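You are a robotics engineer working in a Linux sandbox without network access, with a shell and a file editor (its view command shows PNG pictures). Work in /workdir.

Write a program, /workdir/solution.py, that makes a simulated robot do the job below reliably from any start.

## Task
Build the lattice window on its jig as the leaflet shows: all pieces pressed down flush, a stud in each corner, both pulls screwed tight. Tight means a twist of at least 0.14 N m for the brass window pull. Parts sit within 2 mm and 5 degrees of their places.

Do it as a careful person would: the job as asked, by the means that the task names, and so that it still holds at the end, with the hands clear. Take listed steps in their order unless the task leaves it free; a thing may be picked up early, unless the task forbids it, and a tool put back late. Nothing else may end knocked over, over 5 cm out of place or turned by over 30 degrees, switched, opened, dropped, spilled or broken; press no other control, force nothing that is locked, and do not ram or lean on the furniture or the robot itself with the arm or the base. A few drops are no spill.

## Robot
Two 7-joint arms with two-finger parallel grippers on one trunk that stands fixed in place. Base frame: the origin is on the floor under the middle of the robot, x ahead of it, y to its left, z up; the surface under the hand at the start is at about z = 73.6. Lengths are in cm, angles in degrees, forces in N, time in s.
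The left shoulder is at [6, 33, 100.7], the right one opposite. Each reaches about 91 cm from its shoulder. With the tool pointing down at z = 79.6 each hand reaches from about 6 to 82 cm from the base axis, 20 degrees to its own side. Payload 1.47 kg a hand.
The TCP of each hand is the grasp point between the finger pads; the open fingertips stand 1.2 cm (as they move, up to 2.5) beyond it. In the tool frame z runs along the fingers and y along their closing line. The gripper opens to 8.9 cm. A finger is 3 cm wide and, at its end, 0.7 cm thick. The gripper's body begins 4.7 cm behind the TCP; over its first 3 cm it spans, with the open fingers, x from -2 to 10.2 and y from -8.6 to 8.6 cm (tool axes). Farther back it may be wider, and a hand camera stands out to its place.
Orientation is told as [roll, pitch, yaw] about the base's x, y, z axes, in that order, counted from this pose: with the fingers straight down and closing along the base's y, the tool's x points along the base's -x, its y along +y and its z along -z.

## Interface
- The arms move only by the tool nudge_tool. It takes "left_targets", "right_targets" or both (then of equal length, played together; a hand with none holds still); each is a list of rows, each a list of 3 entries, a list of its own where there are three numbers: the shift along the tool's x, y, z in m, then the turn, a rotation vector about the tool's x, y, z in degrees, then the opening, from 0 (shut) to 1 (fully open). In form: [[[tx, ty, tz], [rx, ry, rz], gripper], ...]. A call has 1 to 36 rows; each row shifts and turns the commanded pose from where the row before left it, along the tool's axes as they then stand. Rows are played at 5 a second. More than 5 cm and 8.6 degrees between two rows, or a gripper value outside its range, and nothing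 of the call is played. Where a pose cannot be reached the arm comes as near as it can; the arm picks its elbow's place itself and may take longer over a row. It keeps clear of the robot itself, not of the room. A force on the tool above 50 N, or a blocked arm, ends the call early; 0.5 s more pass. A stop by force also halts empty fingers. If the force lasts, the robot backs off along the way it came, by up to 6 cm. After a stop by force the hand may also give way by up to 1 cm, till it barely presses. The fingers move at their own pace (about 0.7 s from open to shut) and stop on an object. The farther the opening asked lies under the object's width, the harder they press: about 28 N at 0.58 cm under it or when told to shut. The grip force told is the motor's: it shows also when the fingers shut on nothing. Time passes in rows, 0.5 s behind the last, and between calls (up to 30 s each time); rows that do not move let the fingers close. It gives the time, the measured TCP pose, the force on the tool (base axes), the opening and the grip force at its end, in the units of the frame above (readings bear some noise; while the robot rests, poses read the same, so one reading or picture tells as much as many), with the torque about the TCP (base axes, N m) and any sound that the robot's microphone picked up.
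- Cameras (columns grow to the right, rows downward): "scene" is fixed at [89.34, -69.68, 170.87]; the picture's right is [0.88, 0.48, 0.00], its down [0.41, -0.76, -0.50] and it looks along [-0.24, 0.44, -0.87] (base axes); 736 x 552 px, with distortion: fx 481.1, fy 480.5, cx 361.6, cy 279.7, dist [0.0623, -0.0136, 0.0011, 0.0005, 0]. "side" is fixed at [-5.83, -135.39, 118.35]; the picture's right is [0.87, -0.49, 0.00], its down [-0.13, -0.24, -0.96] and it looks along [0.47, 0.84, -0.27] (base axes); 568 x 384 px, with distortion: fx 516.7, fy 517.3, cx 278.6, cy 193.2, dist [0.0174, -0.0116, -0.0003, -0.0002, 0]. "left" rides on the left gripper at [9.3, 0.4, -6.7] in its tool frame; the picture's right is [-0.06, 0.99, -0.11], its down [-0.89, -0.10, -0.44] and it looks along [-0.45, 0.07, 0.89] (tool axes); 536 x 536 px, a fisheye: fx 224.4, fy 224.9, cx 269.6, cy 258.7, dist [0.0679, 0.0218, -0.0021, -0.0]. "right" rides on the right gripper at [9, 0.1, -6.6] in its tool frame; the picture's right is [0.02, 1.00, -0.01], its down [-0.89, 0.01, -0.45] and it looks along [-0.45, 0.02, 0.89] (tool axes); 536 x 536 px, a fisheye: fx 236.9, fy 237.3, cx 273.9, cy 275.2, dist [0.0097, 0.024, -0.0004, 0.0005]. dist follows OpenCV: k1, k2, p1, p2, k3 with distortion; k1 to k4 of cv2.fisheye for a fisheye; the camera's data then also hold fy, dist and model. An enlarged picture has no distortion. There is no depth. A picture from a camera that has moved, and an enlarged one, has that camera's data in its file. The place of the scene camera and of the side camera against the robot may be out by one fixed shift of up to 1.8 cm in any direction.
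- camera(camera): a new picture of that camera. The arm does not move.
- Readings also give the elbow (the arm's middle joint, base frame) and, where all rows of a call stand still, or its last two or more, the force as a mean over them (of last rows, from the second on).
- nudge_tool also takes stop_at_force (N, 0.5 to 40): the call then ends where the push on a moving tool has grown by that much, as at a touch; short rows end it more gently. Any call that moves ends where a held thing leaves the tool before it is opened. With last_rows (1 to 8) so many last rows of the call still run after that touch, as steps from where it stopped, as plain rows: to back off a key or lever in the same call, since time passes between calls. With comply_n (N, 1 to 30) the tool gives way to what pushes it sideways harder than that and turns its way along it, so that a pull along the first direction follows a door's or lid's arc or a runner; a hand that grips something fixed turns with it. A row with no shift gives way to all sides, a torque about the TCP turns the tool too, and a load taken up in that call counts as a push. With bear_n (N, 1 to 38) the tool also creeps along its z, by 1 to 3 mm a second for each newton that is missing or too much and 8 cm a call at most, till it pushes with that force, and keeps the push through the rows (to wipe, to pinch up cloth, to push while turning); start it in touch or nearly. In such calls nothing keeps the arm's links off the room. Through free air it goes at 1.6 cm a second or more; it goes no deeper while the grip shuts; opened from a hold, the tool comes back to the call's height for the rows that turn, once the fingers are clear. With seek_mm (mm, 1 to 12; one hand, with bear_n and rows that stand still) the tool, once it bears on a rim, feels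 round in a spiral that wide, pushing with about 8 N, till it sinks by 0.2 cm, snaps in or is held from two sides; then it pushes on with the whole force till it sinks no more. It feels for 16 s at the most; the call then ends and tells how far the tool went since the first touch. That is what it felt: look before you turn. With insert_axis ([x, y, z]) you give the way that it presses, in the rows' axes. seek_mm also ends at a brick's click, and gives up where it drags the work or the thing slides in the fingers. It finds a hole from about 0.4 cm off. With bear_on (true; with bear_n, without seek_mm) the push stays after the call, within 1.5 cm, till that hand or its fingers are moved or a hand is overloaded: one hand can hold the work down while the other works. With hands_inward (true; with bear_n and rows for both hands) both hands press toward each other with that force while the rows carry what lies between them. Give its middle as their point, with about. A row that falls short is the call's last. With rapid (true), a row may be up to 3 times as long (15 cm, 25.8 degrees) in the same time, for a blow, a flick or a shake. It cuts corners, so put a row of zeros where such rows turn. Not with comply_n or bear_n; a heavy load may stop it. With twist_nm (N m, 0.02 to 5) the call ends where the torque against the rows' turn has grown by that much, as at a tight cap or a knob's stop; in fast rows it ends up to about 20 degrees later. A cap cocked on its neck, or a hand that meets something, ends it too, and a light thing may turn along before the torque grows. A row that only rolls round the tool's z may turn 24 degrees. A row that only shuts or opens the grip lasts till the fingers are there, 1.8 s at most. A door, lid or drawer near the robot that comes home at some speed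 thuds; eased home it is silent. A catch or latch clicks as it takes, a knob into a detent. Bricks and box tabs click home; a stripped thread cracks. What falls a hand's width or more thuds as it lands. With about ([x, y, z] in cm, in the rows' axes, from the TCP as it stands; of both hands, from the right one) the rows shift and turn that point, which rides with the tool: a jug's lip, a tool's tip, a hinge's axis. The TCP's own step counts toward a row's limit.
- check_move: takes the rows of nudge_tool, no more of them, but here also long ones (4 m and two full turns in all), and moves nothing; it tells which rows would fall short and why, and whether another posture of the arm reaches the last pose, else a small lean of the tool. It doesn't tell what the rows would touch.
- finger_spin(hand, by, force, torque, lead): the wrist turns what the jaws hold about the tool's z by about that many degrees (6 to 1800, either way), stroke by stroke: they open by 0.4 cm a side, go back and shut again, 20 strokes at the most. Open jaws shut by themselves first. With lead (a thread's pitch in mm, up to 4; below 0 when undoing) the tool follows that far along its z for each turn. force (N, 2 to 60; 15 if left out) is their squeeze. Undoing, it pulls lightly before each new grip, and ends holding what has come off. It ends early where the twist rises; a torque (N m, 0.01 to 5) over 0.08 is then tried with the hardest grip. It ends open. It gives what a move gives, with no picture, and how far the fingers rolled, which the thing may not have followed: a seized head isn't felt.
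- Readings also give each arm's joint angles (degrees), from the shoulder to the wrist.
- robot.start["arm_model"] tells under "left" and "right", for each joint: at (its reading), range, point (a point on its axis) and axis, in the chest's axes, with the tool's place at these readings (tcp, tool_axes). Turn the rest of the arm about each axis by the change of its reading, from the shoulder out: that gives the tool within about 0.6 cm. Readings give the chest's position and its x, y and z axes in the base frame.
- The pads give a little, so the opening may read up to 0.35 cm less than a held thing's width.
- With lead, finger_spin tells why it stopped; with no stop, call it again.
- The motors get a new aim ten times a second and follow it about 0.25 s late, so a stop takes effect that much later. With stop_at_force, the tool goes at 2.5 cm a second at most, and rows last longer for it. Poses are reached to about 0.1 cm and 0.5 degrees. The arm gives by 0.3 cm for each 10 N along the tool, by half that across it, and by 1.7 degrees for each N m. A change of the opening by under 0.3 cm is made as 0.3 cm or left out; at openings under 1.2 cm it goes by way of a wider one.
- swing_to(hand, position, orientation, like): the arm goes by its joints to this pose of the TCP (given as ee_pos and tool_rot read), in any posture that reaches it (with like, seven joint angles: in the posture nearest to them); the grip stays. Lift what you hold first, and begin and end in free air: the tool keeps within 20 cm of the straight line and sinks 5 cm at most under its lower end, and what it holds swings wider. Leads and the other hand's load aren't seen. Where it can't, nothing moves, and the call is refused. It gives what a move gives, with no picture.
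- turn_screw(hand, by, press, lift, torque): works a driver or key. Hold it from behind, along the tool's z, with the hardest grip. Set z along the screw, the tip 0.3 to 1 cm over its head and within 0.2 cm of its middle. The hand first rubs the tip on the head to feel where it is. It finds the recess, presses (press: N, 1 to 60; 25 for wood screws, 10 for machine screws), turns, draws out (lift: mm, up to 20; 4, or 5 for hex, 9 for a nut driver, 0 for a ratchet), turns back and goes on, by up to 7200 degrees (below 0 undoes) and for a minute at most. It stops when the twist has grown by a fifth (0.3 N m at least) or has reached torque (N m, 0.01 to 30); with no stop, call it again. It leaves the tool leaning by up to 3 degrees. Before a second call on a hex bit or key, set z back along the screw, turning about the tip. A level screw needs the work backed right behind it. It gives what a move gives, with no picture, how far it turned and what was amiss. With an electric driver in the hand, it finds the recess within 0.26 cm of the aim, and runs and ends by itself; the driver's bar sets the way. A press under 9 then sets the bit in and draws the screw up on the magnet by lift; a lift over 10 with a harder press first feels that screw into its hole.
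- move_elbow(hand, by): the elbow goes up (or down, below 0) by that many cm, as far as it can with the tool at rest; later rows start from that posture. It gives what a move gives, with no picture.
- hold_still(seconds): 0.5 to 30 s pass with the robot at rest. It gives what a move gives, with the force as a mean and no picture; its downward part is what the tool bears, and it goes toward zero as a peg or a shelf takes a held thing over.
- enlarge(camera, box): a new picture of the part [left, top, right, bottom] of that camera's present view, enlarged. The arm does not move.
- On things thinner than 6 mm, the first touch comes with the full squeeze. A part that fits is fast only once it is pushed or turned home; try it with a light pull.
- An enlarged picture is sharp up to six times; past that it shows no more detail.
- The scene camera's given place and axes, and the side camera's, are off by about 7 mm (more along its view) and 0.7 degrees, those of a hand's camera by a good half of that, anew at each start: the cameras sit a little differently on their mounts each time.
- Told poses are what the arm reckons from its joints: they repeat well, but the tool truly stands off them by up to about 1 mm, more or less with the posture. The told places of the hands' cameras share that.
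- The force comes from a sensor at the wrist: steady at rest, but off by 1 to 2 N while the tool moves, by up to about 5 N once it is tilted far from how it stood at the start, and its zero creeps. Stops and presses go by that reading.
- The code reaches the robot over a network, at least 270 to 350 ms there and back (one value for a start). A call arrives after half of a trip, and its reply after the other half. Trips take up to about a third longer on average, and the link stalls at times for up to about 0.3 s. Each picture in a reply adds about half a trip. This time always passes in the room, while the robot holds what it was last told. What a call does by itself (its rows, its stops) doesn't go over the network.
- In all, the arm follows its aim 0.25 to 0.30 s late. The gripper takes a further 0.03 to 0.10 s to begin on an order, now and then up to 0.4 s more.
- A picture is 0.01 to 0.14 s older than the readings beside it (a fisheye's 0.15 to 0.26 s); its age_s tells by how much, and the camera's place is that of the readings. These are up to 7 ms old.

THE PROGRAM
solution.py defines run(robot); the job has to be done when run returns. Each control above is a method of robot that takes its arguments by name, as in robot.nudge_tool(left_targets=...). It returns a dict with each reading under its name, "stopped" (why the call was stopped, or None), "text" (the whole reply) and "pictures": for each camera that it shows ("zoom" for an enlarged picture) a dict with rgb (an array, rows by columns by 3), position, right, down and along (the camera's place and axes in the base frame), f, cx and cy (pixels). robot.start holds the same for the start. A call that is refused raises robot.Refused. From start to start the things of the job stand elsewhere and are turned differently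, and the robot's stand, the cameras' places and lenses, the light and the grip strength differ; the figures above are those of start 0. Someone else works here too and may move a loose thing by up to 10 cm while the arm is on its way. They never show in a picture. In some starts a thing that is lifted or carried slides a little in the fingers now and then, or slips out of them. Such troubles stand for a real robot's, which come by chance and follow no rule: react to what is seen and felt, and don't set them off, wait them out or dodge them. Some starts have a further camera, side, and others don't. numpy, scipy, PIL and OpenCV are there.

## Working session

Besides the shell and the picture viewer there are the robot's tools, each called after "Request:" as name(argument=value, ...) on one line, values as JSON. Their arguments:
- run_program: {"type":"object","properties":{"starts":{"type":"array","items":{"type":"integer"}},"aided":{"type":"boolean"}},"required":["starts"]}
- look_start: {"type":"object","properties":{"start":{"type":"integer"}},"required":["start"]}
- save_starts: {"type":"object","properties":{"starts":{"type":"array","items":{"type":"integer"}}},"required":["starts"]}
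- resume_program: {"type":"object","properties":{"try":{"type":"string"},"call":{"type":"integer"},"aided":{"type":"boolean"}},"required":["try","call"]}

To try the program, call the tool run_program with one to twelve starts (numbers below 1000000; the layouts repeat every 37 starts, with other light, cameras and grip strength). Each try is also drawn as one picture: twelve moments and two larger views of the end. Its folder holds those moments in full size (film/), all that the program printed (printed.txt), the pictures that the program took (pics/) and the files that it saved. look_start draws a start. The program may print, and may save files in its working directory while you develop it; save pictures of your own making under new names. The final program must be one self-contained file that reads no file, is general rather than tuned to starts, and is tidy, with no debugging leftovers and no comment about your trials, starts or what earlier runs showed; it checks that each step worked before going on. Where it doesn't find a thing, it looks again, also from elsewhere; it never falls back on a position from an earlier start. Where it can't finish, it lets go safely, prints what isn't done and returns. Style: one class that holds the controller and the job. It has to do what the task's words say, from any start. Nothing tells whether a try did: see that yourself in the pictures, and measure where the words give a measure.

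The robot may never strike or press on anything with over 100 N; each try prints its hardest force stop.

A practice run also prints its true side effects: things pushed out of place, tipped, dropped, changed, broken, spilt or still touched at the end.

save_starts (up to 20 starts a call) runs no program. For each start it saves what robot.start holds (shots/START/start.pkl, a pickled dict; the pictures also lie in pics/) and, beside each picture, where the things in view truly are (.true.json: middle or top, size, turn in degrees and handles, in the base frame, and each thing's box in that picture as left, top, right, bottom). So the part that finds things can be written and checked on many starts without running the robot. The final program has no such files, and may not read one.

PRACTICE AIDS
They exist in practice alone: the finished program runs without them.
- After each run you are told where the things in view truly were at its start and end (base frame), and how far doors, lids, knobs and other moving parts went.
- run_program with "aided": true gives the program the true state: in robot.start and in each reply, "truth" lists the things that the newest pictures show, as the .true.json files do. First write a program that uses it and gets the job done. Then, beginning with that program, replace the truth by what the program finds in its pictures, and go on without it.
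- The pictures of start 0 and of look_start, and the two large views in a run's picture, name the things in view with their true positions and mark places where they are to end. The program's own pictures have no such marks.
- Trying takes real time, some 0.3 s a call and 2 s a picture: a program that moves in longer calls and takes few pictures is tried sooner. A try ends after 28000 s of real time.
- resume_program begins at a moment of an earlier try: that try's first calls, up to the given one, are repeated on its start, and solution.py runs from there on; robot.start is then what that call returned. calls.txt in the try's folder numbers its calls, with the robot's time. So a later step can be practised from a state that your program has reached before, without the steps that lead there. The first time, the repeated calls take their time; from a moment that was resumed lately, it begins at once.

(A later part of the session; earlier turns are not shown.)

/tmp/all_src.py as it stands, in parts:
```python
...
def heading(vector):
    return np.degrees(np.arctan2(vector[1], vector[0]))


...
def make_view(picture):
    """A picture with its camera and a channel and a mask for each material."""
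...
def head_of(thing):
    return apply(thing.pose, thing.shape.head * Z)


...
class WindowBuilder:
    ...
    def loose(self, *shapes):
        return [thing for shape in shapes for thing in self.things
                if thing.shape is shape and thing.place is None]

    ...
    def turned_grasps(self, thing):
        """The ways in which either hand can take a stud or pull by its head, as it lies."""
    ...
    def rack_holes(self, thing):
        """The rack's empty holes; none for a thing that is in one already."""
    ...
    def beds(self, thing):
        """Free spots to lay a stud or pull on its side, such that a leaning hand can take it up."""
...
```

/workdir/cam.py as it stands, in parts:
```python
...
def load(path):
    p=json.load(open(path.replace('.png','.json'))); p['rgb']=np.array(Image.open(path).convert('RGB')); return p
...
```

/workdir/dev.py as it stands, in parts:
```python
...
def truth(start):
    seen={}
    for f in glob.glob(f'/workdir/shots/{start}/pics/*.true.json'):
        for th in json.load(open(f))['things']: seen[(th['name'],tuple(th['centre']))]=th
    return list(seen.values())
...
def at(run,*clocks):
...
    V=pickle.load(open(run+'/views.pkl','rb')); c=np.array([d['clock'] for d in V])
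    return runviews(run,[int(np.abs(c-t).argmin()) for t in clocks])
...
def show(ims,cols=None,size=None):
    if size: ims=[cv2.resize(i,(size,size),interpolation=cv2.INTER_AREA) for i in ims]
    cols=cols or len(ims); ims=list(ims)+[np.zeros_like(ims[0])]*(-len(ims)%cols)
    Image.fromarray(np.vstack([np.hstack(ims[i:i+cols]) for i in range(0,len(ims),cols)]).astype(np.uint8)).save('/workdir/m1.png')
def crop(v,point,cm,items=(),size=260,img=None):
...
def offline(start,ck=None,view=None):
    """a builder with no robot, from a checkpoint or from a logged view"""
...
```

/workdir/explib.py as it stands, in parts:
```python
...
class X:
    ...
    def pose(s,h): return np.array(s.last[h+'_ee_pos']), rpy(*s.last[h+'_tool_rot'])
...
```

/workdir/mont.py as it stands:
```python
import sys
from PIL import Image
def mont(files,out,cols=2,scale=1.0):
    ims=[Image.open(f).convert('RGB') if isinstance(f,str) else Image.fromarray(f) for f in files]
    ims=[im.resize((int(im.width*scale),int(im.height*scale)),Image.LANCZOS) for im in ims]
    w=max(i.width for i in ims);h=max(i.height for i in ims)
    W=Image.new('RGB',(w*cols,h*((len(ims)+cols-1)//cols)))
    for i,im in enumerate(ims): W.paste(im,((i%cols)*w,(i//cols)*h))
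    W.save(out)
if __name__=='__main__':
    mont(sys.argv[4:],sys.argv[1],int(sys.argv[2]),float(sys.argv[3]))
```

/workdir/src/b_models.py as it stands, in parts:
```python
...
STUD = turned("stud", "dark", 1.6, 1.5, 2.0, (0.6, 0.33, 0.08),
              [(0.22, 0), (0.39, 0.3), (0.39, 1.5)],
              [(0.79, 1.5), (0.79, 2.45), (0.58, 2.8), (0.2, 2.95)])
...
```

```bash
cd /workdir && cat src/g_pieces.py
```

```text
    # ------------------------------------------------------------ planning

    def obstacles(self, *ignored):
        things = [thing for thing in self.things if all(thing is not other for other in ignored)]
        return np.array(jig_prisms(self.jig) + [part for thing in things for part in prisms_of(thing)])

    def others(self, thing):
        return [other for other in self.things if other is not thing]

    def loose(self, *shapes):
        return [thing for shape in shapes for thing in self.things
                if thing.shape is shape and thing.place is None]

    def free(self, shape):
        """The places that still wait for a shape."""
        return [place for kind, places in STEPS if kind is shape for place in places
                if all(thing.place is not place for thing in self.things)]

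    def missing(self, shape):
        return (1 if shape is RACK else len(self.free(shape))) - len(self.loose(shape))

    def on_jig(self, thing):
        points = apply(inverse(self.jig) @ thing.pose, np.vstack(thing.shape.solids))
        return ((np.abs(points[:, :2]) < [12.2, 16.2]).all(1) & (points[:, 2] > 0)).mean() > 0.25

    def perched(self, thing):
        """Whether a piece lies on something other than the table."""
        return apply(thing.pose, HEIGHT / 2 * Z)[2] > self.table + 1.5

    def strain(self, hand, pose):
        """A cost that grows near the limits of the arm, and is infinite beyond them."""
        stretch = self.stretch(hand, pose)
        if stretch > 64.0:
            return np.inf
        shoulder = apply(inverse(pose), self.shoulder(hand))
        twist, bend = abs(heading(-shoulder)), np.degrees(np.arccos(-shoulder[2] / norm(shoulder)))
        if twist > 150 or bend < 25:
            return np.inf
        if self.leaflet is not None:
            x, y, z = apply(inverse(self.leaflet) @ pose, hand_points(4.0)).T
            if ((0.85 * x - 0.53 * z > -1.0) & (np.abs(y) < 23.5) & (z < 30)).any():
                return np.inf
        return 0.25 * max(0, stretch - 61.5) ** 2 + 0.03 * max(0, twist - 110) + 0.15 * max(0, 38 - bend)

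    def best_opening(self, pose, width, obstacles, spares=(1.6, 1.1, 0.7, 0.45)):
        """The opening that leaves the fingers the most play at a grasp, and that play."""
        options = []
        for spare in spares:
            opening = round(width + spare, 2)
            points = apply(pose, hand_points(opening))
            floor = points[:, 2].min() - self.table + 0.15
            options.append((min(gap_to(obstacles, points), spare / 2, floor, 0.5), opening))
            if options[-1][0] >= min(spare / 2, 0.5):
                break
        return max(options)[::-1]

    def whim(self):
        """A random cost that makes the robot try other ways after setbacks."""
        return self.chance.uniform(0, max(self.setbacks - 1, 0))

    def piece_grasps(self, thing):
        """The ways in which either hand can take a piece as it lies."""
        shape, obstacles, grasps = thing.shape, self.obstacles(thing), []
        quarters = quarters_of(thing.pose)
        lying = inverse(rolled(shape, np.eye(4), quarters))
        width, height = (HEIGHT, shape.width) if quarters % 2 else (shape.width, HEIGHT)
        depths = (1.35, 0.95, 0.65) if shape.length > 25 else (1.05, 0.65)
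        for along, yaw, pitch in itertools.product(shape.teeth, (0, 180), (0, 10, 19, 28)):
            pose = thing.pose @ lying @ bar_grasp(along, yaw, pitch, 1.0, height)
            strains = {hand: self.strain(hand, pose) for hand in HANDS}
            for depth in depths if min(strains.values()) < np.inf else ():
                hold = lying @ bar_grasp(along, yaw, pitch, depth, height)
                opening, play = self.best_opening(thing.pose @ hold, width, obstacles)
                cost = (0.12 * abs(along) + 0.04 * pitch + 2.5 * (depths[0] - depth)
                        + 40 * max(0, 0.45 - play) ** 2 + self.sight_cost(shape, hold) + self.whim())
                grasps += [Record(hand=hand, hold=hold, width=width, opening=opening, cost=cost + strain, note=(along, yaw, pitch, depth, round(play, 2)))
                           for hand, strain in strains.items() if play > 0.04 and strain < np.inf]
                if play >= 0.45:
                    break
        grasps.sort(key=lambda grasp: grasp.cost)
        return self.relays(shape, grasps, quarters) if quarters else grasps

    def relays(self, shape, grasps, quarters):
        """The ways to take a rolled piece the right way up, in the air, from the hand that lifts it."""
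        relays, points = [], hand_points(5.0)[::2]
        for first, along, yaw, pitch in itertools.product(grasps[:16], shape.teeth, (0, 180), (0, 10, 22)):
            hand, hold = "left" if first.hand == "right" else "right", bar_grasp(along, yaw, pitch, 1.05)
            if abs(along - apply(first.hold, 2 * Z)[0]) > 19:
                continue
            if cdist(apply(hold, points), apply(first.hold, points)).min() < 5:
                continue
            meetings = []
            for spin, side in itertools.product((0, -25, 25, 180, 155, 205), (1, -1)):
                meeting = (shift(48, 0, self.table + 19) @ turn(spin * Z)
                           @ turn(side * (90 if quarters == 2 else 45) * X)
                           @ shift(-(along + first.hold[0, 3]) / 2, 0, 0))
                poses = {first.hand: meeting @ first.hold, hand: meeting @ hold}
                if all(pose[1, 2] * HANDS[name] < -0.4 and pose[2, 2] < 0.1 for name, pose in poses.items()):
                    meetings.append((sum(self.strain(*item) for item in poses.items()), meeting))
            strain, meeting = min(meetings, key=operator.itemgetter(0), default=(np.inf, None))
            if strain < np.inf:
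                cost = first.cost + strain + 0.12 * abs(along) + 0.04 * pitch + self.sight_cost(shape, hold)
                relays.append(Record(hand=hand, hold=hold, width=shape.width, cost=cost,
                                     first=first, meeting=meeting))
        return sorted(relays, key=lambda relay: relay.cost)

    def sight_cost(self, shape, hold):
        """A cost for holding a short piece such that the camera can't well see its end."""
        return 0.06 * max(0, self.end_view("right", shape, hold) - 15) * (shape.length < 25)

    def piece_plan(self, shape, grasps, place):
        """The best of the grasps to set a piece into a place, tipped if the place is far off."""
        best = Record(cost=np.inf)
        for grasp in grasps:
            if grasp.cost >= best.cost:
                break
            for end in (place, place @ turn(180 * Z)):
                for lean in (0, 7, 13, 19, 25, 30) if shape.length > 25 else (0,):
                    target = tipped(shape, end, lean * np.sign(end[0, 1]))
                    pose = self.jig @ target @ grasp.hold
                    cost = grasp.cost + 0.13 * lean + self.strain(grasp.hand, raised(pose, 1))
                    if cost < best.cost:
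                        best = Record(cost=cost, grasp=grasp, place=place, target=target, lean=lean)
        return best

    def next_piece(self, shape):
        """Shares the free places out among the loose pieces, and gives the easiest move.

        A piece that lies on something comes first. One that no hand can both lift
        and place is laid on top of the lattice, for the other hand to fetch.
        """
        things, places = self.loose(shape), self.free(shape)
        grasps = [self.piece_grasps(thing) for thing in things]
        plans = [[self.piece_plan(shape, ways, place) for place in places] for ways in grasps]
        costs = np.array([[min(plan.cost, 30) + 0.0005 * norm(thing.pose - self.jig @ place) ** 2
                           - 40 * self.perched(thing) + 100 * (not ways)
                           for plan, place in zip(row, places)]
                          for row, thing, ways in zip(plans, things, grasps)])
        row, column = min(zip(*linear_sum_assignment(costs)), key=lambda pair: costs[pair])
        plan = plans[row][column]
        if plan.cost > 12 and shape.length < 25 and not self.on_jig(things[row]):
            stage = min((shift(0, y, HEIGHT) for y in LONG_TEETH[1:-1]),
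                        key=lambda stage: abs((self.jig @ stage)[1, 3]))
            detour = self.piece_plan(shape, grasps[row], stage)
            if detour.cost + 8 < plan.cost:
                plan, detour.place = detour, None
        return things[row], plan

    # ------------------------------------------------------------ the wooden pieces

    def sight_loose(self, hand, thing):
        """Looks at a thing from just above it; gives its pose, or None if it isn't there."""
        shape, others = thing.shape, self.others(thing)
        if shape.turned:
            view = self.look(hand, head_of(thing), 90)
            image = evidence(view, shape, others)
            pose, score = track_turned(view, image, shape, thing.pose)
            sharp = score > 0.8
            filled = (image[silhouette(view, shape.solids, thing.pose)] > -0.5).mean() > 0.85
        else:
            view = self.look(hand)
            pose, score = fit_wooden([view], shape, thing.pose, others)
            sharp = score > 0.6
            filled = self.setbacks and fill_of([view], shape, thing.pose) > 0.95
        log("  seen", (pose - thing.pose)[:3, 3], turn_of(inverse(thing.pose) @ pose), score, filled) if score < 0.85 or norm((pose - thing.pose)[:3, 3]) > 0.2 else None
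        return pose if sharp else thing.pose if filled else None

    def end_view(self, hand, shape, hold):
        """How far off the vertical a hand's camera sees the nearer end of a held piece."""
        camera = (hold @ self.mount[hand])[:3, 3]
        return min(angle_between(camera - [end * shape.length / 2, 0, HEIGHT], Z) for end in (1, -1))

    def take(self, thing, grasp):
        """Comes down on a thing with two looks on the way, grips it and lifts it."""
        hand = grasp.hand
        log("take", thing.shape.name, hand, grasp.note, grasp.opening)
        self.use(hand)
        self.opening[hand] = grasp.opening
        stopped = self.travel(hand, backed(thing.pose @ grasp.hold, 6.5))
        seen = None if stopped else self.sight_loose(hand, thing)
        if seen is None:
            return False
        thing.pose, pose = seen, seen @ grasp.hold
        if self.settle(hand, backed(pose, 2.2)) or self.sight_loose(hand, thing) is None:
            return False
        stopped = self.line(hand, pose, 0.4, rest=1, stop_at_force=5)
        held = False
        if not stopped or norm((self.tool(hand) - pose)[:3, 3]) < 0.25:
            held = abs(self.grip(hand, 0.0) - grasp.width + 0.05) < 0.38
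            if not held:
                self.grip(hand, max(self.reading[hand + "_width"] + 0.5, grasp.opening))
        log("  closed", (stopped or "")[:60], self.reading[hand + "_width"], (self.tool(hand) - pose)[:3, 3])
        lifts = [backed(self.aim[hand], rise) for rise in (0.3, 0.8, 1.5, 2.5, 3.7, 5)]
        return not self.play(hand, lifts) and held

    def hand_over(self, thing, relay):
        """Passes a held piece to the other hand, which so holds it the right way up."""
        giver, hand, shape = relay.first.hand, relay.hand, thing.shape
        hold = self.sight_held_piece(giver, self.look(giver), thing, relay.first.hold)
        goal = relay.meeting @ relay.hold
        self.opening[hand] = shape.width + 2.5
        if (self.travel(giver, relay.meeting @ hold, clearance=17)
                or self.travel(hand, goal @ shift(0, 0, -9), clearance=17)
                or not (self.arrived(giver) and self.arrived(hand))
                or self.line(hand, goal, 0.5, rest=1, stop_at_force=8)
                or abs(self.grip(hand, 0.0) - shape.width) > 0.4):
            giver, hand = hand, giver
        log("  handed", hand, self.reading["stopped"], [self.reading[h + k] for h in HANDS for k in ("_width", "_contact_force")])
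        self.grip(giver, 5.0)
        self.line(giver, self.aim[giver] @ shift(0, 0, -9))
        self.active = giver
        self.use(hand)
        return hand == relay.hand

    def add_piece(self, shape):
        """Moves one loose piece of a shape on towards its place; tells whether that worked."""
        thing, plan = self.next_piece(shape)
        log("plan", shape.name, plan.cost, *((plan.target[:3, 3], plan.lean) if plan.cost < np.inf else ()))
        if plan.cost == np.inf:
            held = False
        elif quarters_of(thing.pose):
            held = self.take(thing, plan.grasp.first) and self.hand_over(thing, plan.grasp)
        else:
            held = self.take(thing, plan.grasp)
        done = held and self.set_piece(thing, plan) and (plan.place is None or self.press_piece(thing))
        if not done:
            self.things = self.others(thing)
        return done

    def holds(self, hand, shape):
        return abs(self.reading[hand + "_width"] - shape.width + 0.05) < 0.45

    def sight_jig(self, view, hidden):
        """The jig's pose as this view shows it, from its guides and the pieces already on it."""
        built = [thing for thing in self.things if thing.place is not None]
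        loose = [thing for thing in self.things if thing.place is None or thing.shape.turned]
        hidden = hidden | grown(covered(view, loose) | covered(view, loose, "dark"), 3)
        sights = [(view, GUIDES, hidden | grown(covered(view, built), 2))]
        solids = [apply(thing.place, solid) for thing in built if not thing.shape.turned
                  for solid in thing.shape.solids]
        if solids:
            sights.append((view, Record(solids=solids, material="warm", spacing=0.4), hidden))
        jig, share = fit_outlines(sights, self.jig, [0.2, 0.2, 0.02, 0.1, 0.1, 0.3], (0.35, 0.2, 0.12))
        log("  jig seen", (jig - self.jig)[:3, 3], turn_of(inverse(self.jig) @ jig), share)
        return jig if share > 0.45 else self.jig

    def sight_held_piece(self, hand, view, thing, hold):
        """How the hand truly holds a piece, which may have slid or swung in the fingers."""
        shape = thing.shape
        sights = [(view, shape, grown(covered(view, self.others(thing)), 1))]
        guess = view.tool @ inverse(hold)
        pose, share = fit_outlines(sights, guess, [0.3, 0, 0, 0, 0, 0.5], (0.6, 0.3, 0.15))
        log("  in hand", (hold @ inverse(view.tool) @ pose)[:3, 3], turn_of(hold @ inverse(view.tool) @ pose), share)
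        if share > 0.8:
            slid = abs((inverse(guess) @ pose)[0, 3])
            return inverse(pose) @ view.tool if slid > 0.012 * self.end_view(hand, shape, hold) else hold
        for slide, swing in itertools.product((0, -1, 1), (0, -5, 5, -11, 11)):
            guess = view.tool @ shift(slide, 0, 2) @ turn(swing * Y) @ shift(0, 0, -2) @ inverse(hold)
            fit = fit_outlines(sights, guess, [0.6, 0.05, 0.3, 0.5, 4, 0.5], (0.6, 0.4, 0.25, 0.12))
            pose, share = max((pose, share), fit, key=lambda fit: fit[1])
        log("  SLID", (hold @ inverse(view.tool) @ pose)[:3, 3], turn_of(hold @ inverse(view.tool) @ pose), share)
        return inverse(pose) @ view.tool if share > 0.8 else hold

    def set_piece(self, thing, plan):
        """Carries a held piece over its place, lines it up by sight, lowers it and lets go."""
        hand, hold, shape = plan.grasp.hand, plan.grasp.hold, thing.shape
        long = shape.length > 25
        hover = 1.6 if long else 2.4
        self.travel(hand, raised(self.jig @ plan.target @ hold, hover + 2), step=3.0)
        for attempt in range(3):
            if not self.holds(hand, shape):
                return False
            view = self.look(hand)
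            hold = self.sight_held_piece(hand, view, thing, plan.grasp.hold)
            thing.pose = view.tool @ inverse(hold)
            stray = self.chance.uniform(-0.1, 0.1, 2) * (attempt + self.setbacks > 1)
            goal = self.sight_jig(view, ~view.clear) @ shift(*stray, 0) @ plan.target @ hold
            self.settle(hand, raised(goal, hover))
            self.line(hand, raised(goal, -0.1), 0.2, stop_at_force=8 if long else 5)
            left = (self.tool(hand) - goal)[2, 3] if long else self.seek(hand, goal, 0.3)
            log("  lowered", "left", left, (self.tool(hand) - goal)[:2, 3], self.reading[hand + "_contact_force"], self.reading.get("sound"))
            if left < 0.6 or attempt == 2:
                break
            self.line(hand, raised(goal, hover + 1), 1.0, rest=2)
        held = self.holds(hand, shape)
        self.release(hand, shape.width + (1.5 if plan.lean else 0.9))
        if held:
            thing.place, thing.pose = plan.place, self.jig @ plan.target
            self.place_jig(self.jig)
        return held

    def seek(self, hand, goal, enough):
        """Bears down and feels round until a held part sinks in; gives the height left to the goal."""
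        for _ in range(3):
            if (self.tool(hand) - goal)[2, 3] > enough:
                before = (self.tool(hand) - goal)[:3, 3] # log
                self.play(hand, [self.aim[hand]] * 2, bear_n=8, seek_mm=5, insert_axis=(-goal[2, :3]).tolist())
                self.aim[hand] = self.tool(hand)
                log("  SOUGHT", before, (self.tool(hand) - goal)[:3, 3], (self.reading["stopped"] or "")[30:60])
        return (self.tool(hand) - goal)[2, 3]

    def release(self, hand, opening, rise=3.0):
        self.grip(hand, opening)
        self.line(hand, backed(self.aim[hand], rise), 0.8)

    def press(self, thing, point):
        """Presses shut fingertips on a point of a built-in part; gives how proud of it they stop."""
        point, options = apply(thing.place, point), []
        obstacles = np.array([part for part in self.obstacles(thing)
                              if part[7] > self.jig[2, 3] + point[2] + 0.1] + jig_prisms(self.jig))
        for hand, yaw, pitch in itertools.product(HANDS, range(0, 360, 30), (0, 10, 20, 30, 38)):
            pose = tool_pose(point, yaw, pitch) @ shift(1.4 if pitch else 0, 0, -tip_depth(0))
            strain = self.strain(hand, self.jig @ pose)
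            if strain < np.inf and gap_to(obstacles, apply(self.jig @ pose, hand_points(0.0))) > 0.4:
                swing = norm(turn_of(inverse(self.aim[hand]) @ self.jig @ pose))
                options.append((strain + 0.04 * pitch + 0.01 * swing + 2 * (hand != self.active), hand, pose))
        if not options:
            return np.nan
        _, hand, pose = min(options, key=lambda option: option[0])
        self.use(hand)
        pose = self.jig @ pose
        self.opening[hand] = 0.0
        self.travel(hand, raised(pose, 1.8))
        for force in (14, 38):
            self.line(hand, raised(pose, -1.7), 0.35, stop_at_force=force)
            proud = apply(self.tool(hand), hand_points(0.0))[:, 2].min() - apply(self.jig, point)[2]
            log("  press", hand, point, "pitch", angle_between(pose[:3, 2], -Z), "proud", proud, self.reading[hand + "_contact_force"], self.reading.get("sound")) if abs(proud) > 0.07 or thing.shape.turned else None
            if proud < 0.08:
                break
        self.line(hand, raised(self.aim[hand], 2), 1.0)
        return proud

    def press_piece(self, thing):
        """Presses a piece down near both ends; tells whether it is flush there."""
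        ends = [[sign * (thing.shape.length / 2 - 3.5), 0, HEIGHT] for sign in (1, -1)]
        return any(not (np.abs([self.press(thing, end) for end in ends]) > FLUSH).any() for _ in range(2))
```

```bash
cd /workdir && cat src/h_small.py src/i_job.py; cat dev.py ed.py pr.sh sm.sh
```

```text
    # ------------------------------------------------------------ the studs and pulls

    def turned_grasps(self, thing):
        """The ways in which either hand can take a stud or pull by its head, as it lies."""
        shape, obstacles, grasps = thing.shape, self.obstacles(thing), []
        for spin, pitch in itertools.product(range(0, 360, 15), range(-180, 180, 5)):
            frame = thing.pose @ tool_pose(shape.head * Z, spin, pitch)
            lean = angle_between(frame[:3, 2], -Z)
            if lean > 63 or abs(frame[2, 1]) > 0.25:
                continue
            strains = {hand: self.strain(hand, frame @ shift(0, 0, -2)) for hand in HANDS}
            for side, depth in shape.grips if min(strains.values()) < np.inf else ():
                hold = tool_pose(shape.head * Z, 0, pitch) @ shift(-side, 0, depth - 2.5)
                pose = thing.pose @ turn(spin * Z) @ hold
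                opening, play = self.best_opening(pose, shape.width + 0.1, obstacles)
                cost = (0.03 * lean + 6 * abs(frame[2, 1]) + 0.8 * abs(side) + 3 * max(0, 0.6 - depth)
                        + 40 * max(0, 0.45 - play) ** 2 + self.whim())
                grasps += [Record(hand=hand, hold=turn(spin * Z) @ hold, plain_hold=hold, width=shape.width,
                                  opening=opening, cost=cost + strain + self.swing_cost(hand, pose), note=(spin, pitch, side, depth, round(play, 2)))
                           for hand, strain in strains.items() if play > 0.04 and strain < np.inf]
        best = {}
        for grasp in sorted(grasps, key=lambda grasp: grasp.cost):
            best.setdefault((grasp.hand, grasp.plain_hold.tobytes()), grasp)
        return list(best.values())

    def swing_cost(self, hand, pose):
        """A small cost for turning the camera away from pointing outwards."""
        return 0.004 * abs(heading(-apply(inverse(pose), self.shoulder(hand))))

    def turned_plan(self, thing, grasps, targets):
        """The best grasp and target for a stud or pull; the fingers may stop it short of a seat."""
        shape, obstacles, best = thing.shape, self.obstacles(thing), Record(cost=np.inf)
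        for grasp, target in itertools.product(grasps, targets):
            if grasp.cost + target.cost >= best.cost:
                continue
            pose = target.pose @ grasp.plain_hold
            fingers = apply(pose, box((-1.5, 1.5), (0,), (2.5,)))
            short = max(0, target.surface + 0.17 - fingers[:, 2].min())
            lean = angle_between(pose[:3, 2], -Z)
            if short > target.leeway or lean > 60:
                continue
            for spin in target.spins:
                seat = raised(target.pose @ turn(spin * Z), short)
                pose = seat @ grasp.plain_hold
                cost = (grasp.cost + target.cost + 0.03 * lean + 2 * short
                        + self.strain(grasp.hand, pose) + self.swing_cost(grasp.hand, pose))
                if cost < best.cost:
                    opening, play = self.best_opening(raised(pose, 0.2), shape.width + 0.1, obstacles)
                    cost += 40 * max(0, 0.35 - play) ** 2 + self.whim()
                    if cost < best.cost and play > 0.2:
                        best = Record(cost=cost, grasp=grasp, target=target, seat=seat, short=short,
                                      opening=opening)
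        return best

    def window_holes(self, shape):
        return [hole(shape, self.jig @ place, 0, place) for place in self.free(shape)]

    def rack_holes(self, thing):
        """The rack's empty holes; none for a thing that is in one already."""
        tops = [apply(rack.pose, top) for rack in self.loose(RACK) for top in RACK_HOLES]
        if any(norm(apply(thing.pose, thing.shape.pin * Z) - top) < 0.7 for top in tops):
            return []
        heads = [head_of(other) for other in self.others(thing) if other.shape.turned]
        return [hole(thing.shape, shift(*top - thing.shape.pin * Z), 5 + 0.04 * abs(top[1]))
                for top in tops if all(norm(head - top - Z) > 2.3 for head in heads)]

    def beds(self, thing):
        """Free spots to lay a stud or pull on its side, such that a leaning hand can take it up."""
        shape, obstacles, spots = thing.shape, self.obstacles(thing), []
        leaning = tool_pose(shape.head * Z, 0, -35) @ shift(0.9, 0, -2.4)
        for x, y in itertools.product(range(-9, 4, 3), range(-42, 43, 3)):
            spot = apply(self.jig, [x, y, 0 if abs(y) < 17 else -BOARD])
            if gap_to(obstacles, spot + lathe((0, 0.3), (1.5, 0.3), (3, 0.3))) > 0.25:
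                for yaw in range(0, 360, 30):
                    pose = axis_pose(shape, spot + 1.3 * Z, turn(yaw * Z)[:3, 0]) @ leaning
                    cost = min(self.strain(hand, pose) + 3 * self.swing_cost(hand, pose) for hand in HANDS)
                    if cost < 4 and gap_to(obstacles, apply(pose, hand_points(4.0))) > 0.5:
                        spots.append((cost + 0.04 * abs(y) + self.whim(), yaw, *spot))
        beds = []
        for (cost, yaw, *spot), tilt in itertools.product(sorted(spots)[:40], (90, 106)):
            pose = turn(yaw * Z) @ turn(tilt * Y) @ shift(0, 0, -shape.head)
            pose = shift(*spot) @ raised(pose, -apply(pose, np.vstack(shape.solids))[:, 2].min())
            beds.append(Record(pose=pose, place=None, surface=spot[2], leeway=0.55, spins=(0, 180),
                               cost=12 + cost + 0.02 * tilt, mouth=None))
        return beds

    def next_move(self, thing, goals):
        """A move into one of the goals, else to the rack, else onto its side for a better grasp."""
        grasps = self.turned_grasps(thing)
        plan = self.turned_plan(thing, grasps, goals + self.rack_holes(thing))
        if plan.cost > 16 and grasps:
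            plan = min(plan, self.turned_plan(thing, grasps, self.beds(thing)), key=lambda plan: plan.cost)
        return plan

    def sight_hole(self, view, mouth, hidden):
        """Where a view shows the mouth of a hole that is expected at a point; None if nowhere."""
        pose, share = max((fit_outlines([(view, disc, hidden)], shift(*mouth), [0.4, 0.4, 0, 0, 0, 0],
                                        (0.6, 0.4, 0.2, 0.1)) for disc in MOUTHS), key=lambda fit: fit[1])
        log("  hole", pose[:3, 3] - mouth, share, "view", view.index)
        return pose[:3, 3] if share > 0.6 else None

    def sight_held_turned(self, view, thing, hold):
        """How the hand truly holds a stud or pull, if it has plainly slid in the fingers."""
        guess = view.tool @ inverse(hold)
        pose, share = fit_outlines([(view, thing.shape, None)], guess, [0.4, 0.03, 0.1, 0.5, 6, 0],
                                   (0.6, 0.4, 0.25, 0.12))
        log("  in hand", (inverse(guess) @ pose)[:3, 3], turn_of(inverse(guess) @ pose), share)
        return inverse(pose) @ view.tool if share > 0.7 and norm((pose - guess)[:3, 3]) > 0.25 else hold

    def skirt(self, hand, goal):
        """Carries a small part round the window, whose cells it could not be fetched out of."""
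        start, end = apply(inverse(self.jig), [self.aim[hand][:3, 3], goal[:3, 3]])[:, :2]
        corners = [np.array([-14.5, side * 18.5]) for side in (1, -1)]
        beside = np.array([end[0], np.sign(end[1]) * 18.5])
        routes = [[*way, *last] for count in range(3) for way in itertools.permutations(corners, count)
                  for last in ([], [beside])]

        def length(route):
            legs = list(zip([start] + route, route + [end]))
            crossed = sum((np.abs(np.linspace(a, b, 40)) < [9, 12.5]).all(1).any() for a, b in legs)
            return sum(norm(b - a) + 1 for a, b in legs) + 100 * crossed

        for point in min(routes, key=length):
            via = shift(*self.jig[:3, :2] @ (point - end)) @ goal
            via[2, 3] = self.table + 9
            if self.stretch(hand, via) < 64:
                self.travel(hand, via, step=3.0)

    def set_turned(self, thing, plan):
        """Carries a held stud or pull to its target and lets go; puts it back if it won't go in."""
        hand, hold, shape, target = plan.grasp.hand, plan.grasp.plain_hold, thing.shape, plan.target
        seat, depth = plan.seat, shape.pin - plan.short
        if target.place is not None:
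            self.skirt(hand, seat @ hold)
        self.travel(hand, raised(seat @ hold, depth + 2.2), step=3.0)
        if not self.holds(hand, shape):
            return False
        if target.mouth is not None:
            view = self.look(hand, target.mouth + 1.5 * Z, 80)
            hold = self.sight_held_turned(view, thing, hold)
            hidden = grown(silhouette(view, shape.solids, view.tool @ inverse(hold)), 4)
            mouth = self.sight_hole(view, target.mouth, hidden)
            if mouth is not None:
                seat = shift(*mouth - target.mouth) @ seat
        goal = seat @ hold
        self.settle(hand, raised(goal, depth + 0.5))
        self.line(hand, goal, 0.2, rest=1, stop_at_force=4)
        log("  lowered", (self.tool(hand) - goal)[:3, 3], "of", depth, self.reading[hand + "_contact_force"])
        if target.mouth is not None and self.seek(hand, goal, min(0.55, depth - 0.2)) > depth - 0.2:
            self.put_back(hand, thing.pose @ plan.grasp.hold, plan.grasp.opening)
            return False
        held = self.holds(hand, shape)
        self.release(hand, plan.opening)
        thing.pose = raised(seat, -plan.short)
        return held

    def put_back(self, hand, pose, opening):
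        """Sets what a hand holds down where it came from."""
        log("PUT BACK")
        self.skirt(hand, pose)
        self.travel(hand, raised(pose, 2.5))
        self.line(hand, pose, 0.2, stop_at_force=4)
        self.release(hand, opening)

    def move_turned(self, thing, plan):
        """Carries out a move of a stud or pull; tells whether it worked."""
        log("move", thing.shape.name, plan.cost, "from", head_of(thing), thing.pose[:3, 2], "to", plan.seat[:3, 3], plan.seat[:3, 2], plan.short, plan.opening)
        done = self.take(thing, plan.grasp) and self.set_turned(thing, plan)
        if done and plan.target.place is None:
            done = self.inspect(thing)
        elif done:
            thing.place = plan.target.place
            done = self.screw(thing) if thing.shape is PULL else self.press_stud(thing)
        if not done:
            self.things = self.others(thing)
        return done

    def press_stud(self, thing):
        return abs(self.press(thing, STUD.height * Z) + 0.1) < FLUSH

    def add_turned(self, shape):
        """Moves one loose stud or pull on towards a hole in the window."""
        moves = [(thing, self.next_move(thing, self.window_holes(shape))) for thing in self.loose(shape)]
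        thing, plan = min(moves, key=lambda move: move[1].cost)
        return plan.cost < np.inf and self.move_turned(thing, plan)

    def clearing_move(self):
        """A move of a stud or pull that stands on the jig or touches a loose piece, if there is one."""
        pieces = [part for thing in self.loose(*PIECES) for part in prisms_of(thing)]
        for thing in self.loose(PULL) + self.loose(STUD) if pieces else ():
            touching = gap_to(np.array(pieces), apply(thing.pose, np.vstack(thing.shape.solids))) < 0.2
            if self.on_jig(thing) or touching and abs(thing.pose[2, 2]) > 0.3:
                plan = self.next_move(thing, [])
                if plan.cost < (np.inf if self.on_jig(thing) else 22):
                    return thing, plan
        return None

    # ------------------------------------------------------------ screwing a pull in

    def strokes(self, thing):
        """The hand that screws a pull in, its pose at the start of a stroke and the stroke's angle."""
        options = []
        for hand, pitch, span, first in itertools.product(HANDS, (0, 10, 18, 26), (180, 90, 45), range(0, 360, 10)):
            hold = tool_pose((PULL.head + 0.15) * Z, 0, pitch) @ shift(0, 0, -1.8)
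            poses = [shift(*thing.pose[:3, 3]) @ turn(angle * Z) @ hold
                     for angle in np.linspace(first, first - span, 7)]
            cost = max(self.strain(hand, pose) for pose in poses)
            options.append((cost + 0.05 * pitch + 60 / span + (hand != self.active), hand, poses[0], span))
        return min(options, key=lambda option: option[0])[1:]

    def twist(self, hand, point):
        """The torque (N m) on a hand about the upright through a point."""
        lever = (self.tool(hand)[:3, 3] - point) / 100
        return self.reading[hand + "_wrist_torque"][2] + np.cross(lever, self.reading[hand + "_contact_force"])[2]

    def screw(self, thing):
        """Turns a pull in, stroke by stroke and slowly once it binds; tells whether it is tight."""
        hand, start, span = self.strokes(thing)
        axis = thing.pose[:3, 3].copy()
        log("screw", hand, angle_between(start[:3, 2], -Z), span)

        def turned_by(angle):
            return shift(*axis) @ turn(-angle * Z) @ shift(*-axis) @ start

        self.use(hand)
        self.opening[hand] = 3.7
        if self.travel(hand, raised(start, 2.5)) or self.line(hand, start, 0.4, rest=2, stop_at_force=6):
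            return False
        angle = total = twist = 0.0
        while twist < TIGHT and total < 6 * 360:
            idle = self.twist(hand, axis)
            if abs(self.grip(hand, 0.0) - PULL.width) > 0.3:
                break
            while twist < TIGHT and angle < span:
                if twist < 0.06:
                    sweep_on = [turned_by(at) for at in np.linspace(angle, span, int(span - angle) // 5 + 2)[1:]]
                    bound = self.play(hand, sweep_on, twist_nm=0.08)
                    angle = norm(turn_of(inverse(start) @ self.tool(hand))) if bound else span
                    if not bound:
                        break
                angle += 2
                self.play(hand, [turned_by(angle)] * 3)
                twist = self.twist(hand, axis) - idle
            self.grip(hand, 3.7)
            back = 45 * (angle // 45) * (twist < TIGHT)
            self.play(hand, [turned_by(angle - at) for at in np.arange(0, back + 1, 7.5)])
            angle, total = angle - back, total + back
        log("  screwed", total + angle, twist)
        self.release(hand, 3.7)
        if twist >= TIGHT:
            self.press(thing, PULL.height * Z)
        return twist >= TIGHT

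    # ------------------------------------------------------------ the whole job

    def let_go(self):
        """Lowers whatever a hand still holds until it rests on something, and opens."""
        for hand in HANDS:
            if self.opening[hand] == 0 and self.reading[hand + "_width"] > 0.4:
                drop = self.table + 2.5 - self.aim[hand][2, 3]
                self.line(hand, raised(self.aim[hand], drop), 0.4, stop_at_force=4)
                self.release(hand, self.reading[hand + "_width"] + 1.2)

    def advance(self, shape):
        """Makes one move towards building in a part of a shape; tells whether it worked."""
        move = self.clearing_move()
        if move:
            return self.move_turned(*move)
        if not self.loose(shape):
            return False
        return self.add_turned(shape) if shape.turned else self.add_piece(shape)

    def build_in(self, shape):
        """Fills one place; after a move that fails it looks at everything again."""
        waiting, self.setbacks = len(self.free(shape)), 0
        for _ in range(24):
            if self.advance(shape):
                if len(self.free(shape)) < waiting:
                    return True
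            elif self.setbacks < MOST_SETBACKS:
                self.setbacks += 1
                log("SETBACK", self.setbacks, (self.reading["stopped"] or "")[:80])
                self.let_go()
                self.survey()
            else:
                break
        return False

    def build(self):
        """Goes through the leaflet's steps in their order, as far as they can be done."""
        for hand in HANDS:
            self.park(hand)
        if not self.locate_jig():
            print("The jig was not found.")
            return
        self.survey()
        for shape, places in STEPS:
            if not all(self.build_in(shape) for _ in places):
                return

    def finish(self):
        """Lets go, takes the hands clear and reports."""
        self.let_go()
        for hand in HANDS:
            self.park(hand)
            self.grip(hand, FULL_OPENING)
        left = [f"{len(self.free(shape))} x {shape.name}" for shape, _ in STEPS if self.free(shape)]
        print("Not built in: " + ", ".join(left) + "." if left else "The window is built.")


def run(robot):
    builder = WindowBuilder(robot)
    try:
        builder.build()
    except robot.Refused as refusal:
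        print("A move was refused:", refusal)
    builder.finish()
import glob, json, os
from PIL import Image
open('/tmp/all_src.py','w').write(''.join(open(f).read() for f in sorted(glob.glob('/workdir/src/*.py')))); exec(compile(open('/tmp/all_src.py').read(),'/tmp/all_src.py','exec'))
from mont import mont
np.set_printoptions(precision=2,suppress=True,linewidth=160)
def loadpic(path):
    p=json.load(open(path.replace('.png','.json'))); p['rgb']=np.array(Image.open(path).convert('RGB')); return p
def draw(view,items,scale=1,img=None):
    im=np.ascontiguousarray(view.rgb.astype(np.uint8)) if img is None else img
    im=cv2.resize(im,None,fx=scale,fy=scale,interpolation=cv2.INTER_CUBIC)
    for solids,pose in items:
        for s in solids:
            px=(project(view,rim(view,apply(pose,s),0.5)[0])+0.5)*scale-0.5
            cv2.polylines(im,[np.round(px*8).astype(np.int32)],True,(0,255,255),1,cv2.LINE_AA,3)
    return im
import pickle
def runviews(run,idx=None):
    V=pickle.load(open(run+'/views.pkl','rb'))
    fs=[f for f in sorted(glob.glob(run+'/pics/*.png'),key=lambda f:int(os.path.basename(f).split('_')[0])) if not os.path.basename(f).startswith('000')][-len(V):]
    out=[]
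    for i in (range(len(V)) if idx is None else idx):
        d=V[i]; v=make_view(loadpic(fs[i])); assert abs(v.lens['cx']-d['cx'])<1e-6
        v.pose=d['pose']; v.tool=d['tool']; v.clear=np.unpackbits(d['clear'])[:v.clear.size].reshape(v.clear.shape)>0; v.meta=d; v.file=fs[i]; v.index=i; out.append(v)
    return out
def log(*a): print(*[round(x,2) if isinstance(x,float) else x for x in a])
def truth(start):
    seen={}
    for f in glob.glob(f'/workdir/shots/{start}/pics/*.true.json'):
        for th in json.load(open(f))['things']: seen[(th['name'],tuple(th['centre']))]=th
    return list(seen.values())
SH={s.name:s for s in [RACK]+[s for s,_ in STEPS]}
def things(v): return [Record(shape=SH[n],pose=p,place=(inverse(v.meta['jig'])@p if q else None)) for n,p,q in v.meta['things']]
def at(run,*clocks):
    run=sorted(glob.glob('/workdir/runs/'+run.rstrip('/')+'*'))[0]
    V=pickle.load(open(run+'/views.pkl','rb')); c=np.array([d['clock'] for d in V])
    return runviews(run,[int(np.abs(c-t).argmin()) for t in clocks])
def idx(run,*ii): return runviews(sorted(glob.glob('/workdir/runs/'+run.rstrip('/')+'*'))[0],ii)
def show(ims,cols=None,size=None):
    if size: ims=[cv2.resize(i,(size,size),interpolation=cv2.INTER_AREA) for i in ims]
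    cols=cols or len(ims); ims=list(ims)+[np.zeros_like(ims[0])]*(-len(ims)%cols)
    Image.fromarray(np.vstack([np.hstack(ims[i:i+cols]) for i in range(0,len(ims),cols)]).astype(np.uint8)).save('/workdir/m1.png')
def crop(v,point,cm,items=(),size=260,img=None):
    c=project(v,point); h=cm*v.lens['f']/norm(point-v.pose[:3,3]); k=size/2/h
    M=np.array([[k,0,size/2-k*c[0]],[0,k,size/2-k*c[1]]])
    im=cv2.warpAffine(np.clip(v.rgb if img is None else img,0,255).astype(np.uint8),M,(size,size),flags=cv2.INTER_CUBIC)
    for solids,pose in items:
        for s in solids:
            px=project(v,rim(v,apply(pose,s),0.5)[0])*k+M[:,2]
            cv2.polylines(im,[np.round(px*8).astype(np.int32)],True,(0,255,255),1,cv2.LINE_AA,3)
    return im
def offline(start,ck=None,view=None):
    """a builder with no robot, from a checkpoint or from a logged view"""
    st=pickle.load(open(f'/workdir/shots/{start}/start.pkl','rb'))
    R=Record(start=st,camera=lambda camera:st)
    b=WindowBuilder(R)
    if ck:
        d=pickle.load(open(ck,'rb')); T=[(n,p,q) for n,p,q,r in d.pop('things')]; b.__dict__.update(d)
    else:
        m=view.meta; b.jig,b.table,b.leaflet=m['jig'],m['table'],m['leaflet']; T=[(n,p,inverse(b.jig)@p if q else None) for n,p,q in m['things']]
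    P=dict((s.name,p) for s,p in STEPS)
    b.things=[Record(shape=SH[n],pose=p,place=None if q is None else min(P[n],key=lambda x:norm((x-q)[:3,3]))) for n,p,q in T]
    return b
def sub(f,*pairs):
    p='/workdir/src/'+f; s=open(p).read()
    for a,b in zip(pairs[::2],pairs[1::2]):
        assert s.count(a)==1,(s.count(a),a)
        s=s.replace(a,b)
    open(p,'w').write(s)
def func(f,name,new):
    """replace a whole def (top level or method) by new text"""
    import re
    p='/workdir/src/'+f; s=open(p).read()
    m=re.search(r'^( *)def '+name+r'\(',s,re.M); ind=len(m.group(1))
    e=re.compile(r'\n+(?=^ {0,%d}\S)|\n*\Z'%ind,re.M).search(s,m.end())
    open(p,'w').write(s[:m.start()]+(new.strip('\n')+s[e.start():] if new else s[e.end():]))
#!/bin/bash
# pr.sh run [grep-pattern] [width]
grep -v '^[ _.]*$' /workdir/runs/$1*/printed.txt -h | grep -E "${2:-.}" | cut -c1-${3:-200}
#!/bin/bash
# summary of anomalies
for d in /workdir/runs/$1*; do echo "== $(basename $d)"; grep -v '^[ .]*$' $d/printed.txt | awk '/SETBACK/{print prev} /SETBACK|PUT|STOP|SLID|SOUGHT|screwed|built|missing \[\(|handed|Error/{print; next} /lowered left/{if ($4>0.8) print} /press/{for(i=1;i<NF;i++) if($i=="proud" && ($(i+1)>0.12||$(i+1)<-0.22)) print} {prev=$0}' | cut -c1-${2:-110} | head -${3:-30}; done
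```

```bash
cd /workdir && ls runs | tail -12 && ./pr.sh 022_start3 "stud|SETBACK|missing" 170 | head -50
```

```text
018_start18
019_start1
019_start13
019_start2
020_start18
021_start18
022_start0
022_start3
022_start4
022_start5
022_start6
022_start7
[139] inspect stud [44.74  2.36  0.72] [ 0.49 -0.87 -0.03] 0.89 views 23
[156] inspect stud [50.94 21.71  2.02] [0. 0. 1.] 0.96 views 26
[167] inspect stud [53.44 12.7   2.  ] [0. 0. 1.] 0.93 views 29
[178] inspect stud [46.97 21.87  2.03] [0. 0. 1.] 0.96 views 32
[178] survey missing [] views 7
[892] move stud 0.55 from [46.97 21.87 76.78] [0. 0. 1.] to [57.14 13.22 76.52] [0. 0. 1.] 0.27 3.3
[892] take stud left (165, 0, 0, 0.6, 0.5) 3.3
[946] move stud 0.56 from [50.94 21.71 76.78] [0. 0. 1.] to [ 55.28 -14.32  76.55] [0. 0. 1.] 0.27 3.3
[946] take stud left (165, 0, 0, 0.6, 0.5) 3.3
[1002] move stud 1.78 from [53.44 12.7  76.78] [0. 0. 1.] to [ 74.84 -15.66  76.55] [0. 0. 1.] 0.27 3.3
[1002] take stud right (180, 0, 0.9, 0.6, 0.5) 3.3
[1057] SETBACK 1 
[1092] survey missing [] views 92
[1092] SETBACK 2 
[1146] survey missing [] views 102
[1146] SETBACK 3 
[1183] survey missing [] views 115
[1183] SETBACK 4 
[1246] survey missing [] views 125
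[1246] SETBACK 5 
[1308] survey missing [] views 141
[1308] SETBACK 6 
[1346] survey missing [] views 157
[1346] SETBACK 7 
[1387] survey missing [] views 167
[1387] SETBACK 8 
[1450] survey missing [] views 177
[1450] SETBACK 9 
[1489] survey missing [] views 193
Not built in: 1 x stud, 2 x pull.
```

```bash
cd /workdir && cat > t7.py <<'E'
from dev import *
v=at('022_start3',1500)[0]
b=offline(3,view=v)
print(b.jig[:3,3],heading(b.jig[:3,0]),b.table)
for t in b.things:
    if t.place is None: print(t.shape.name,t.pose[:3,3],t.pose[:3,2],heading(t.pose[:3,0]))
t=b.loose(STUD)[0]
g=b.turned_grasps(t); print(len(g))
for x in g[:30]: print(x.hand,x.note,round(x.cost,1))
print(len(b.rack_holes(t)),len(b.beds(t)))
E
python3 t7.py
```

```text
[66.   -1.22 75.98] -3.908880146166901 74.78
rack [48.9  -0.3  74.83] [-0.  0.  1.] 94.27547661063299
pull [48.7   2.24 76.25] [0. 0. 1.] 0.0
pull [49.13 -2.7  75.95] [0. 0. 1.] 0.0
stud [43.76  4.1  75.64] [ 0.49 -0.87 -0.03] 119.25048967676123
3
right (180, 150, -0.9, 0.08, 0.14) 8.5
right (180, 145, -0.9, 0.08, 0.09) 9.7
right (180, 150, -0.9, 0.33, 0.05) 10.4
4 80
```

```bash
cd /workdir && cat > t7.py <<'E'
from dev import *
vs=idx('022_start3',23,24,25)
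v=at('022_start3',1500)[0]
b=offline(3,view=v)
t=b.loose(STUD)[0]
ims=[crop(x,head_of(t),6,[(STUD.solids,t.pose)],330) for x in vs]
import pickle
st=pickle.load(open('shots/3/start.pkl','rb'))
w=make_view(st['pictures']['left']); ims.append(crop(w,head_of(t),6,[(STUD.solids,t.pose)],330))
show(ims)
print([ (x['name'],x['centre']) for x in truth(3) if 'stud' in x['name']])
print([x for x in truth(3) if 'stud' in x['name']][0])
E
python3 t7.py
```

```text
[('iron corner stud', [43.8, 4.2, 76.2]), ('iron corner stud', [47.0, 21.9, 76.2]), ('iron corner stud', [53.5, 12.7, 76.2]), ('iron corner stud', [51.0, 21.7, 76.2])]
{'name': 'iron corner stud', 'centre': [43.8, 4.2, 76.2], 'size': [1.6, 1.6, 3.0], 'yaw': -71.0, 'tilt': 0, 'foot_top_z': [74.7, 77.7], 'box': [222, 225, 233, 237]}
```

View /workdir/m1.png

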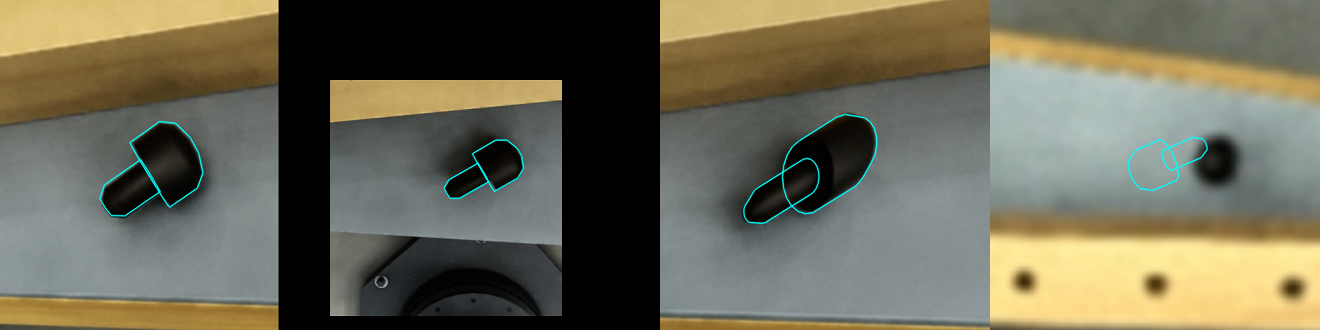

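```bash
cd /workdir && cat > t7.py <<'E'
from dev import *
vs=idx('022_start3',0,1,3,4,6,7,8,9,12,13)
v=at('022_start3',1500)[0]
b=offline(3,view=v)
t=b.loose(STUD)[0]
ims=[crop(x,head_of(t),4,[],200) for x in vs]
print([round(x.meta['clock']) for x in vs])
show(ims,5)
E
python3 t7.py; ./pr.sh 022_start4 . 150 | awk '{t=substr($1,2)+0} t>1150' | grep -E "seen|SETB|take|inspect" | head -40
```

```text
[18, 21, 31, 49, 60, 72, 74, 78, 90, 93]
[1183] take stud left (150, 0, 0, 0.6, 0.5) 3.3
[1240] take stud right (195, 10, 0, 0.6, 0.45) 2.8
[1295] take stud left (180, 25, 0, 0.6, 0.45) 3.3
[1343] take pull right (210, 0, 0, 0.75, 0.5) 4.2
[1356]   seen [0.59 0.15 0.  ] [0. 0. 0.] 0.6 False
[1356] SETBACK 1 
[1404] inspect pull [52.94 -1.73  3.78] [0. 0. 1.] 0.81 views 159
[1404] take pull right (210, 0, 0, 0.75, 0.5) 4.2
[1418]   seen [0.49 0.09 0.  ] [0. 0. 0.] 0.4 False
[1418] SETBACK 2 
[1466] inspect pull [52.96 -1.74  3.74] [0. 0. 1.] 0.8 views 173
[1466] take pull right (255, 0, 0, 0.75, 0.5) 4.2
[1481]   seen [0.59 0.59 0.  ] [0. 0. 0.] 0.77 False
[1481] SETBACK 3 
[1534] inspect pull [52.97 -1.74  3.74] [0. 0. 1.] 0.81 views 187
[1534] take pull right (195, 5, 0, 0.75, 0.5) 4.2
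[1549]   seen [0.59 0.11 0.  ] [0. 0. 0.] 0.48 False
[1549] SETBACK 4 
[1598] inspect pull [52.99 -1.72  3.7 ] [0. 0. 1.] 0.79 views 201
[1598] take pull right (210, 10, 0, 0.75, 0.46) 4.2
[1612]   seen [0.59 0.16 0.  ] [0. 0. 0.] 0.75 False
[1612] SETBACK 5 
[1660] inspect pull [52.91 -1.74  3.78] [0. 0. 1.] 0.81 views 215
[1660] take pull right (195, 0, 0, 0.75, 0.5) 4.2
[1676]   seen [0.44 0.02 0.  ] [0. 0. 0.] 0.48 False
[1676] SETBACK 6 
[1725] inspect pull [52.98 -1.76  3.75] [0. 0. 1.] 0.81 views 229
[1725] take pull right (210, 0, 0, 0.75, 0.5) 4.2
[1740]   seen [0.59 0.29 0.  ] [0. 0. 0.] 0.5 False
[1740] SETBACK 7 
[1791] inspect pull [52.98 -1.73  3.76] [0. 0. 1.] 0.8 views 243
[1791] take pull right (90, 0, 0, 0.75, 0.5) 3.7
[1979] take pull left (150, 5, 0, 0.75, 0.5) 4.2
[1990]   seen [-0.11 -0.11  0.  ] [0. 0. 0.] 0.7 True
[1996]   seen [-0.14 -0.05  0.  ] [0. 0. 0.] 0.73 True
[2155] SETBACK 1 
[2203] inspect pull [70.87  3.45  4.59] [0. 0. 1.] 0.8 views 262
[2203] take pull left (150, 5, 0, 0.75, 0.5) 4.2
[2217]   seen [-0.12  0.08  0.  ] [0. 0. 0.] 0.59 True
[2223]   seen [-0.06  0.07  0.  ] [0. 0. 0.] 0.58 True
```

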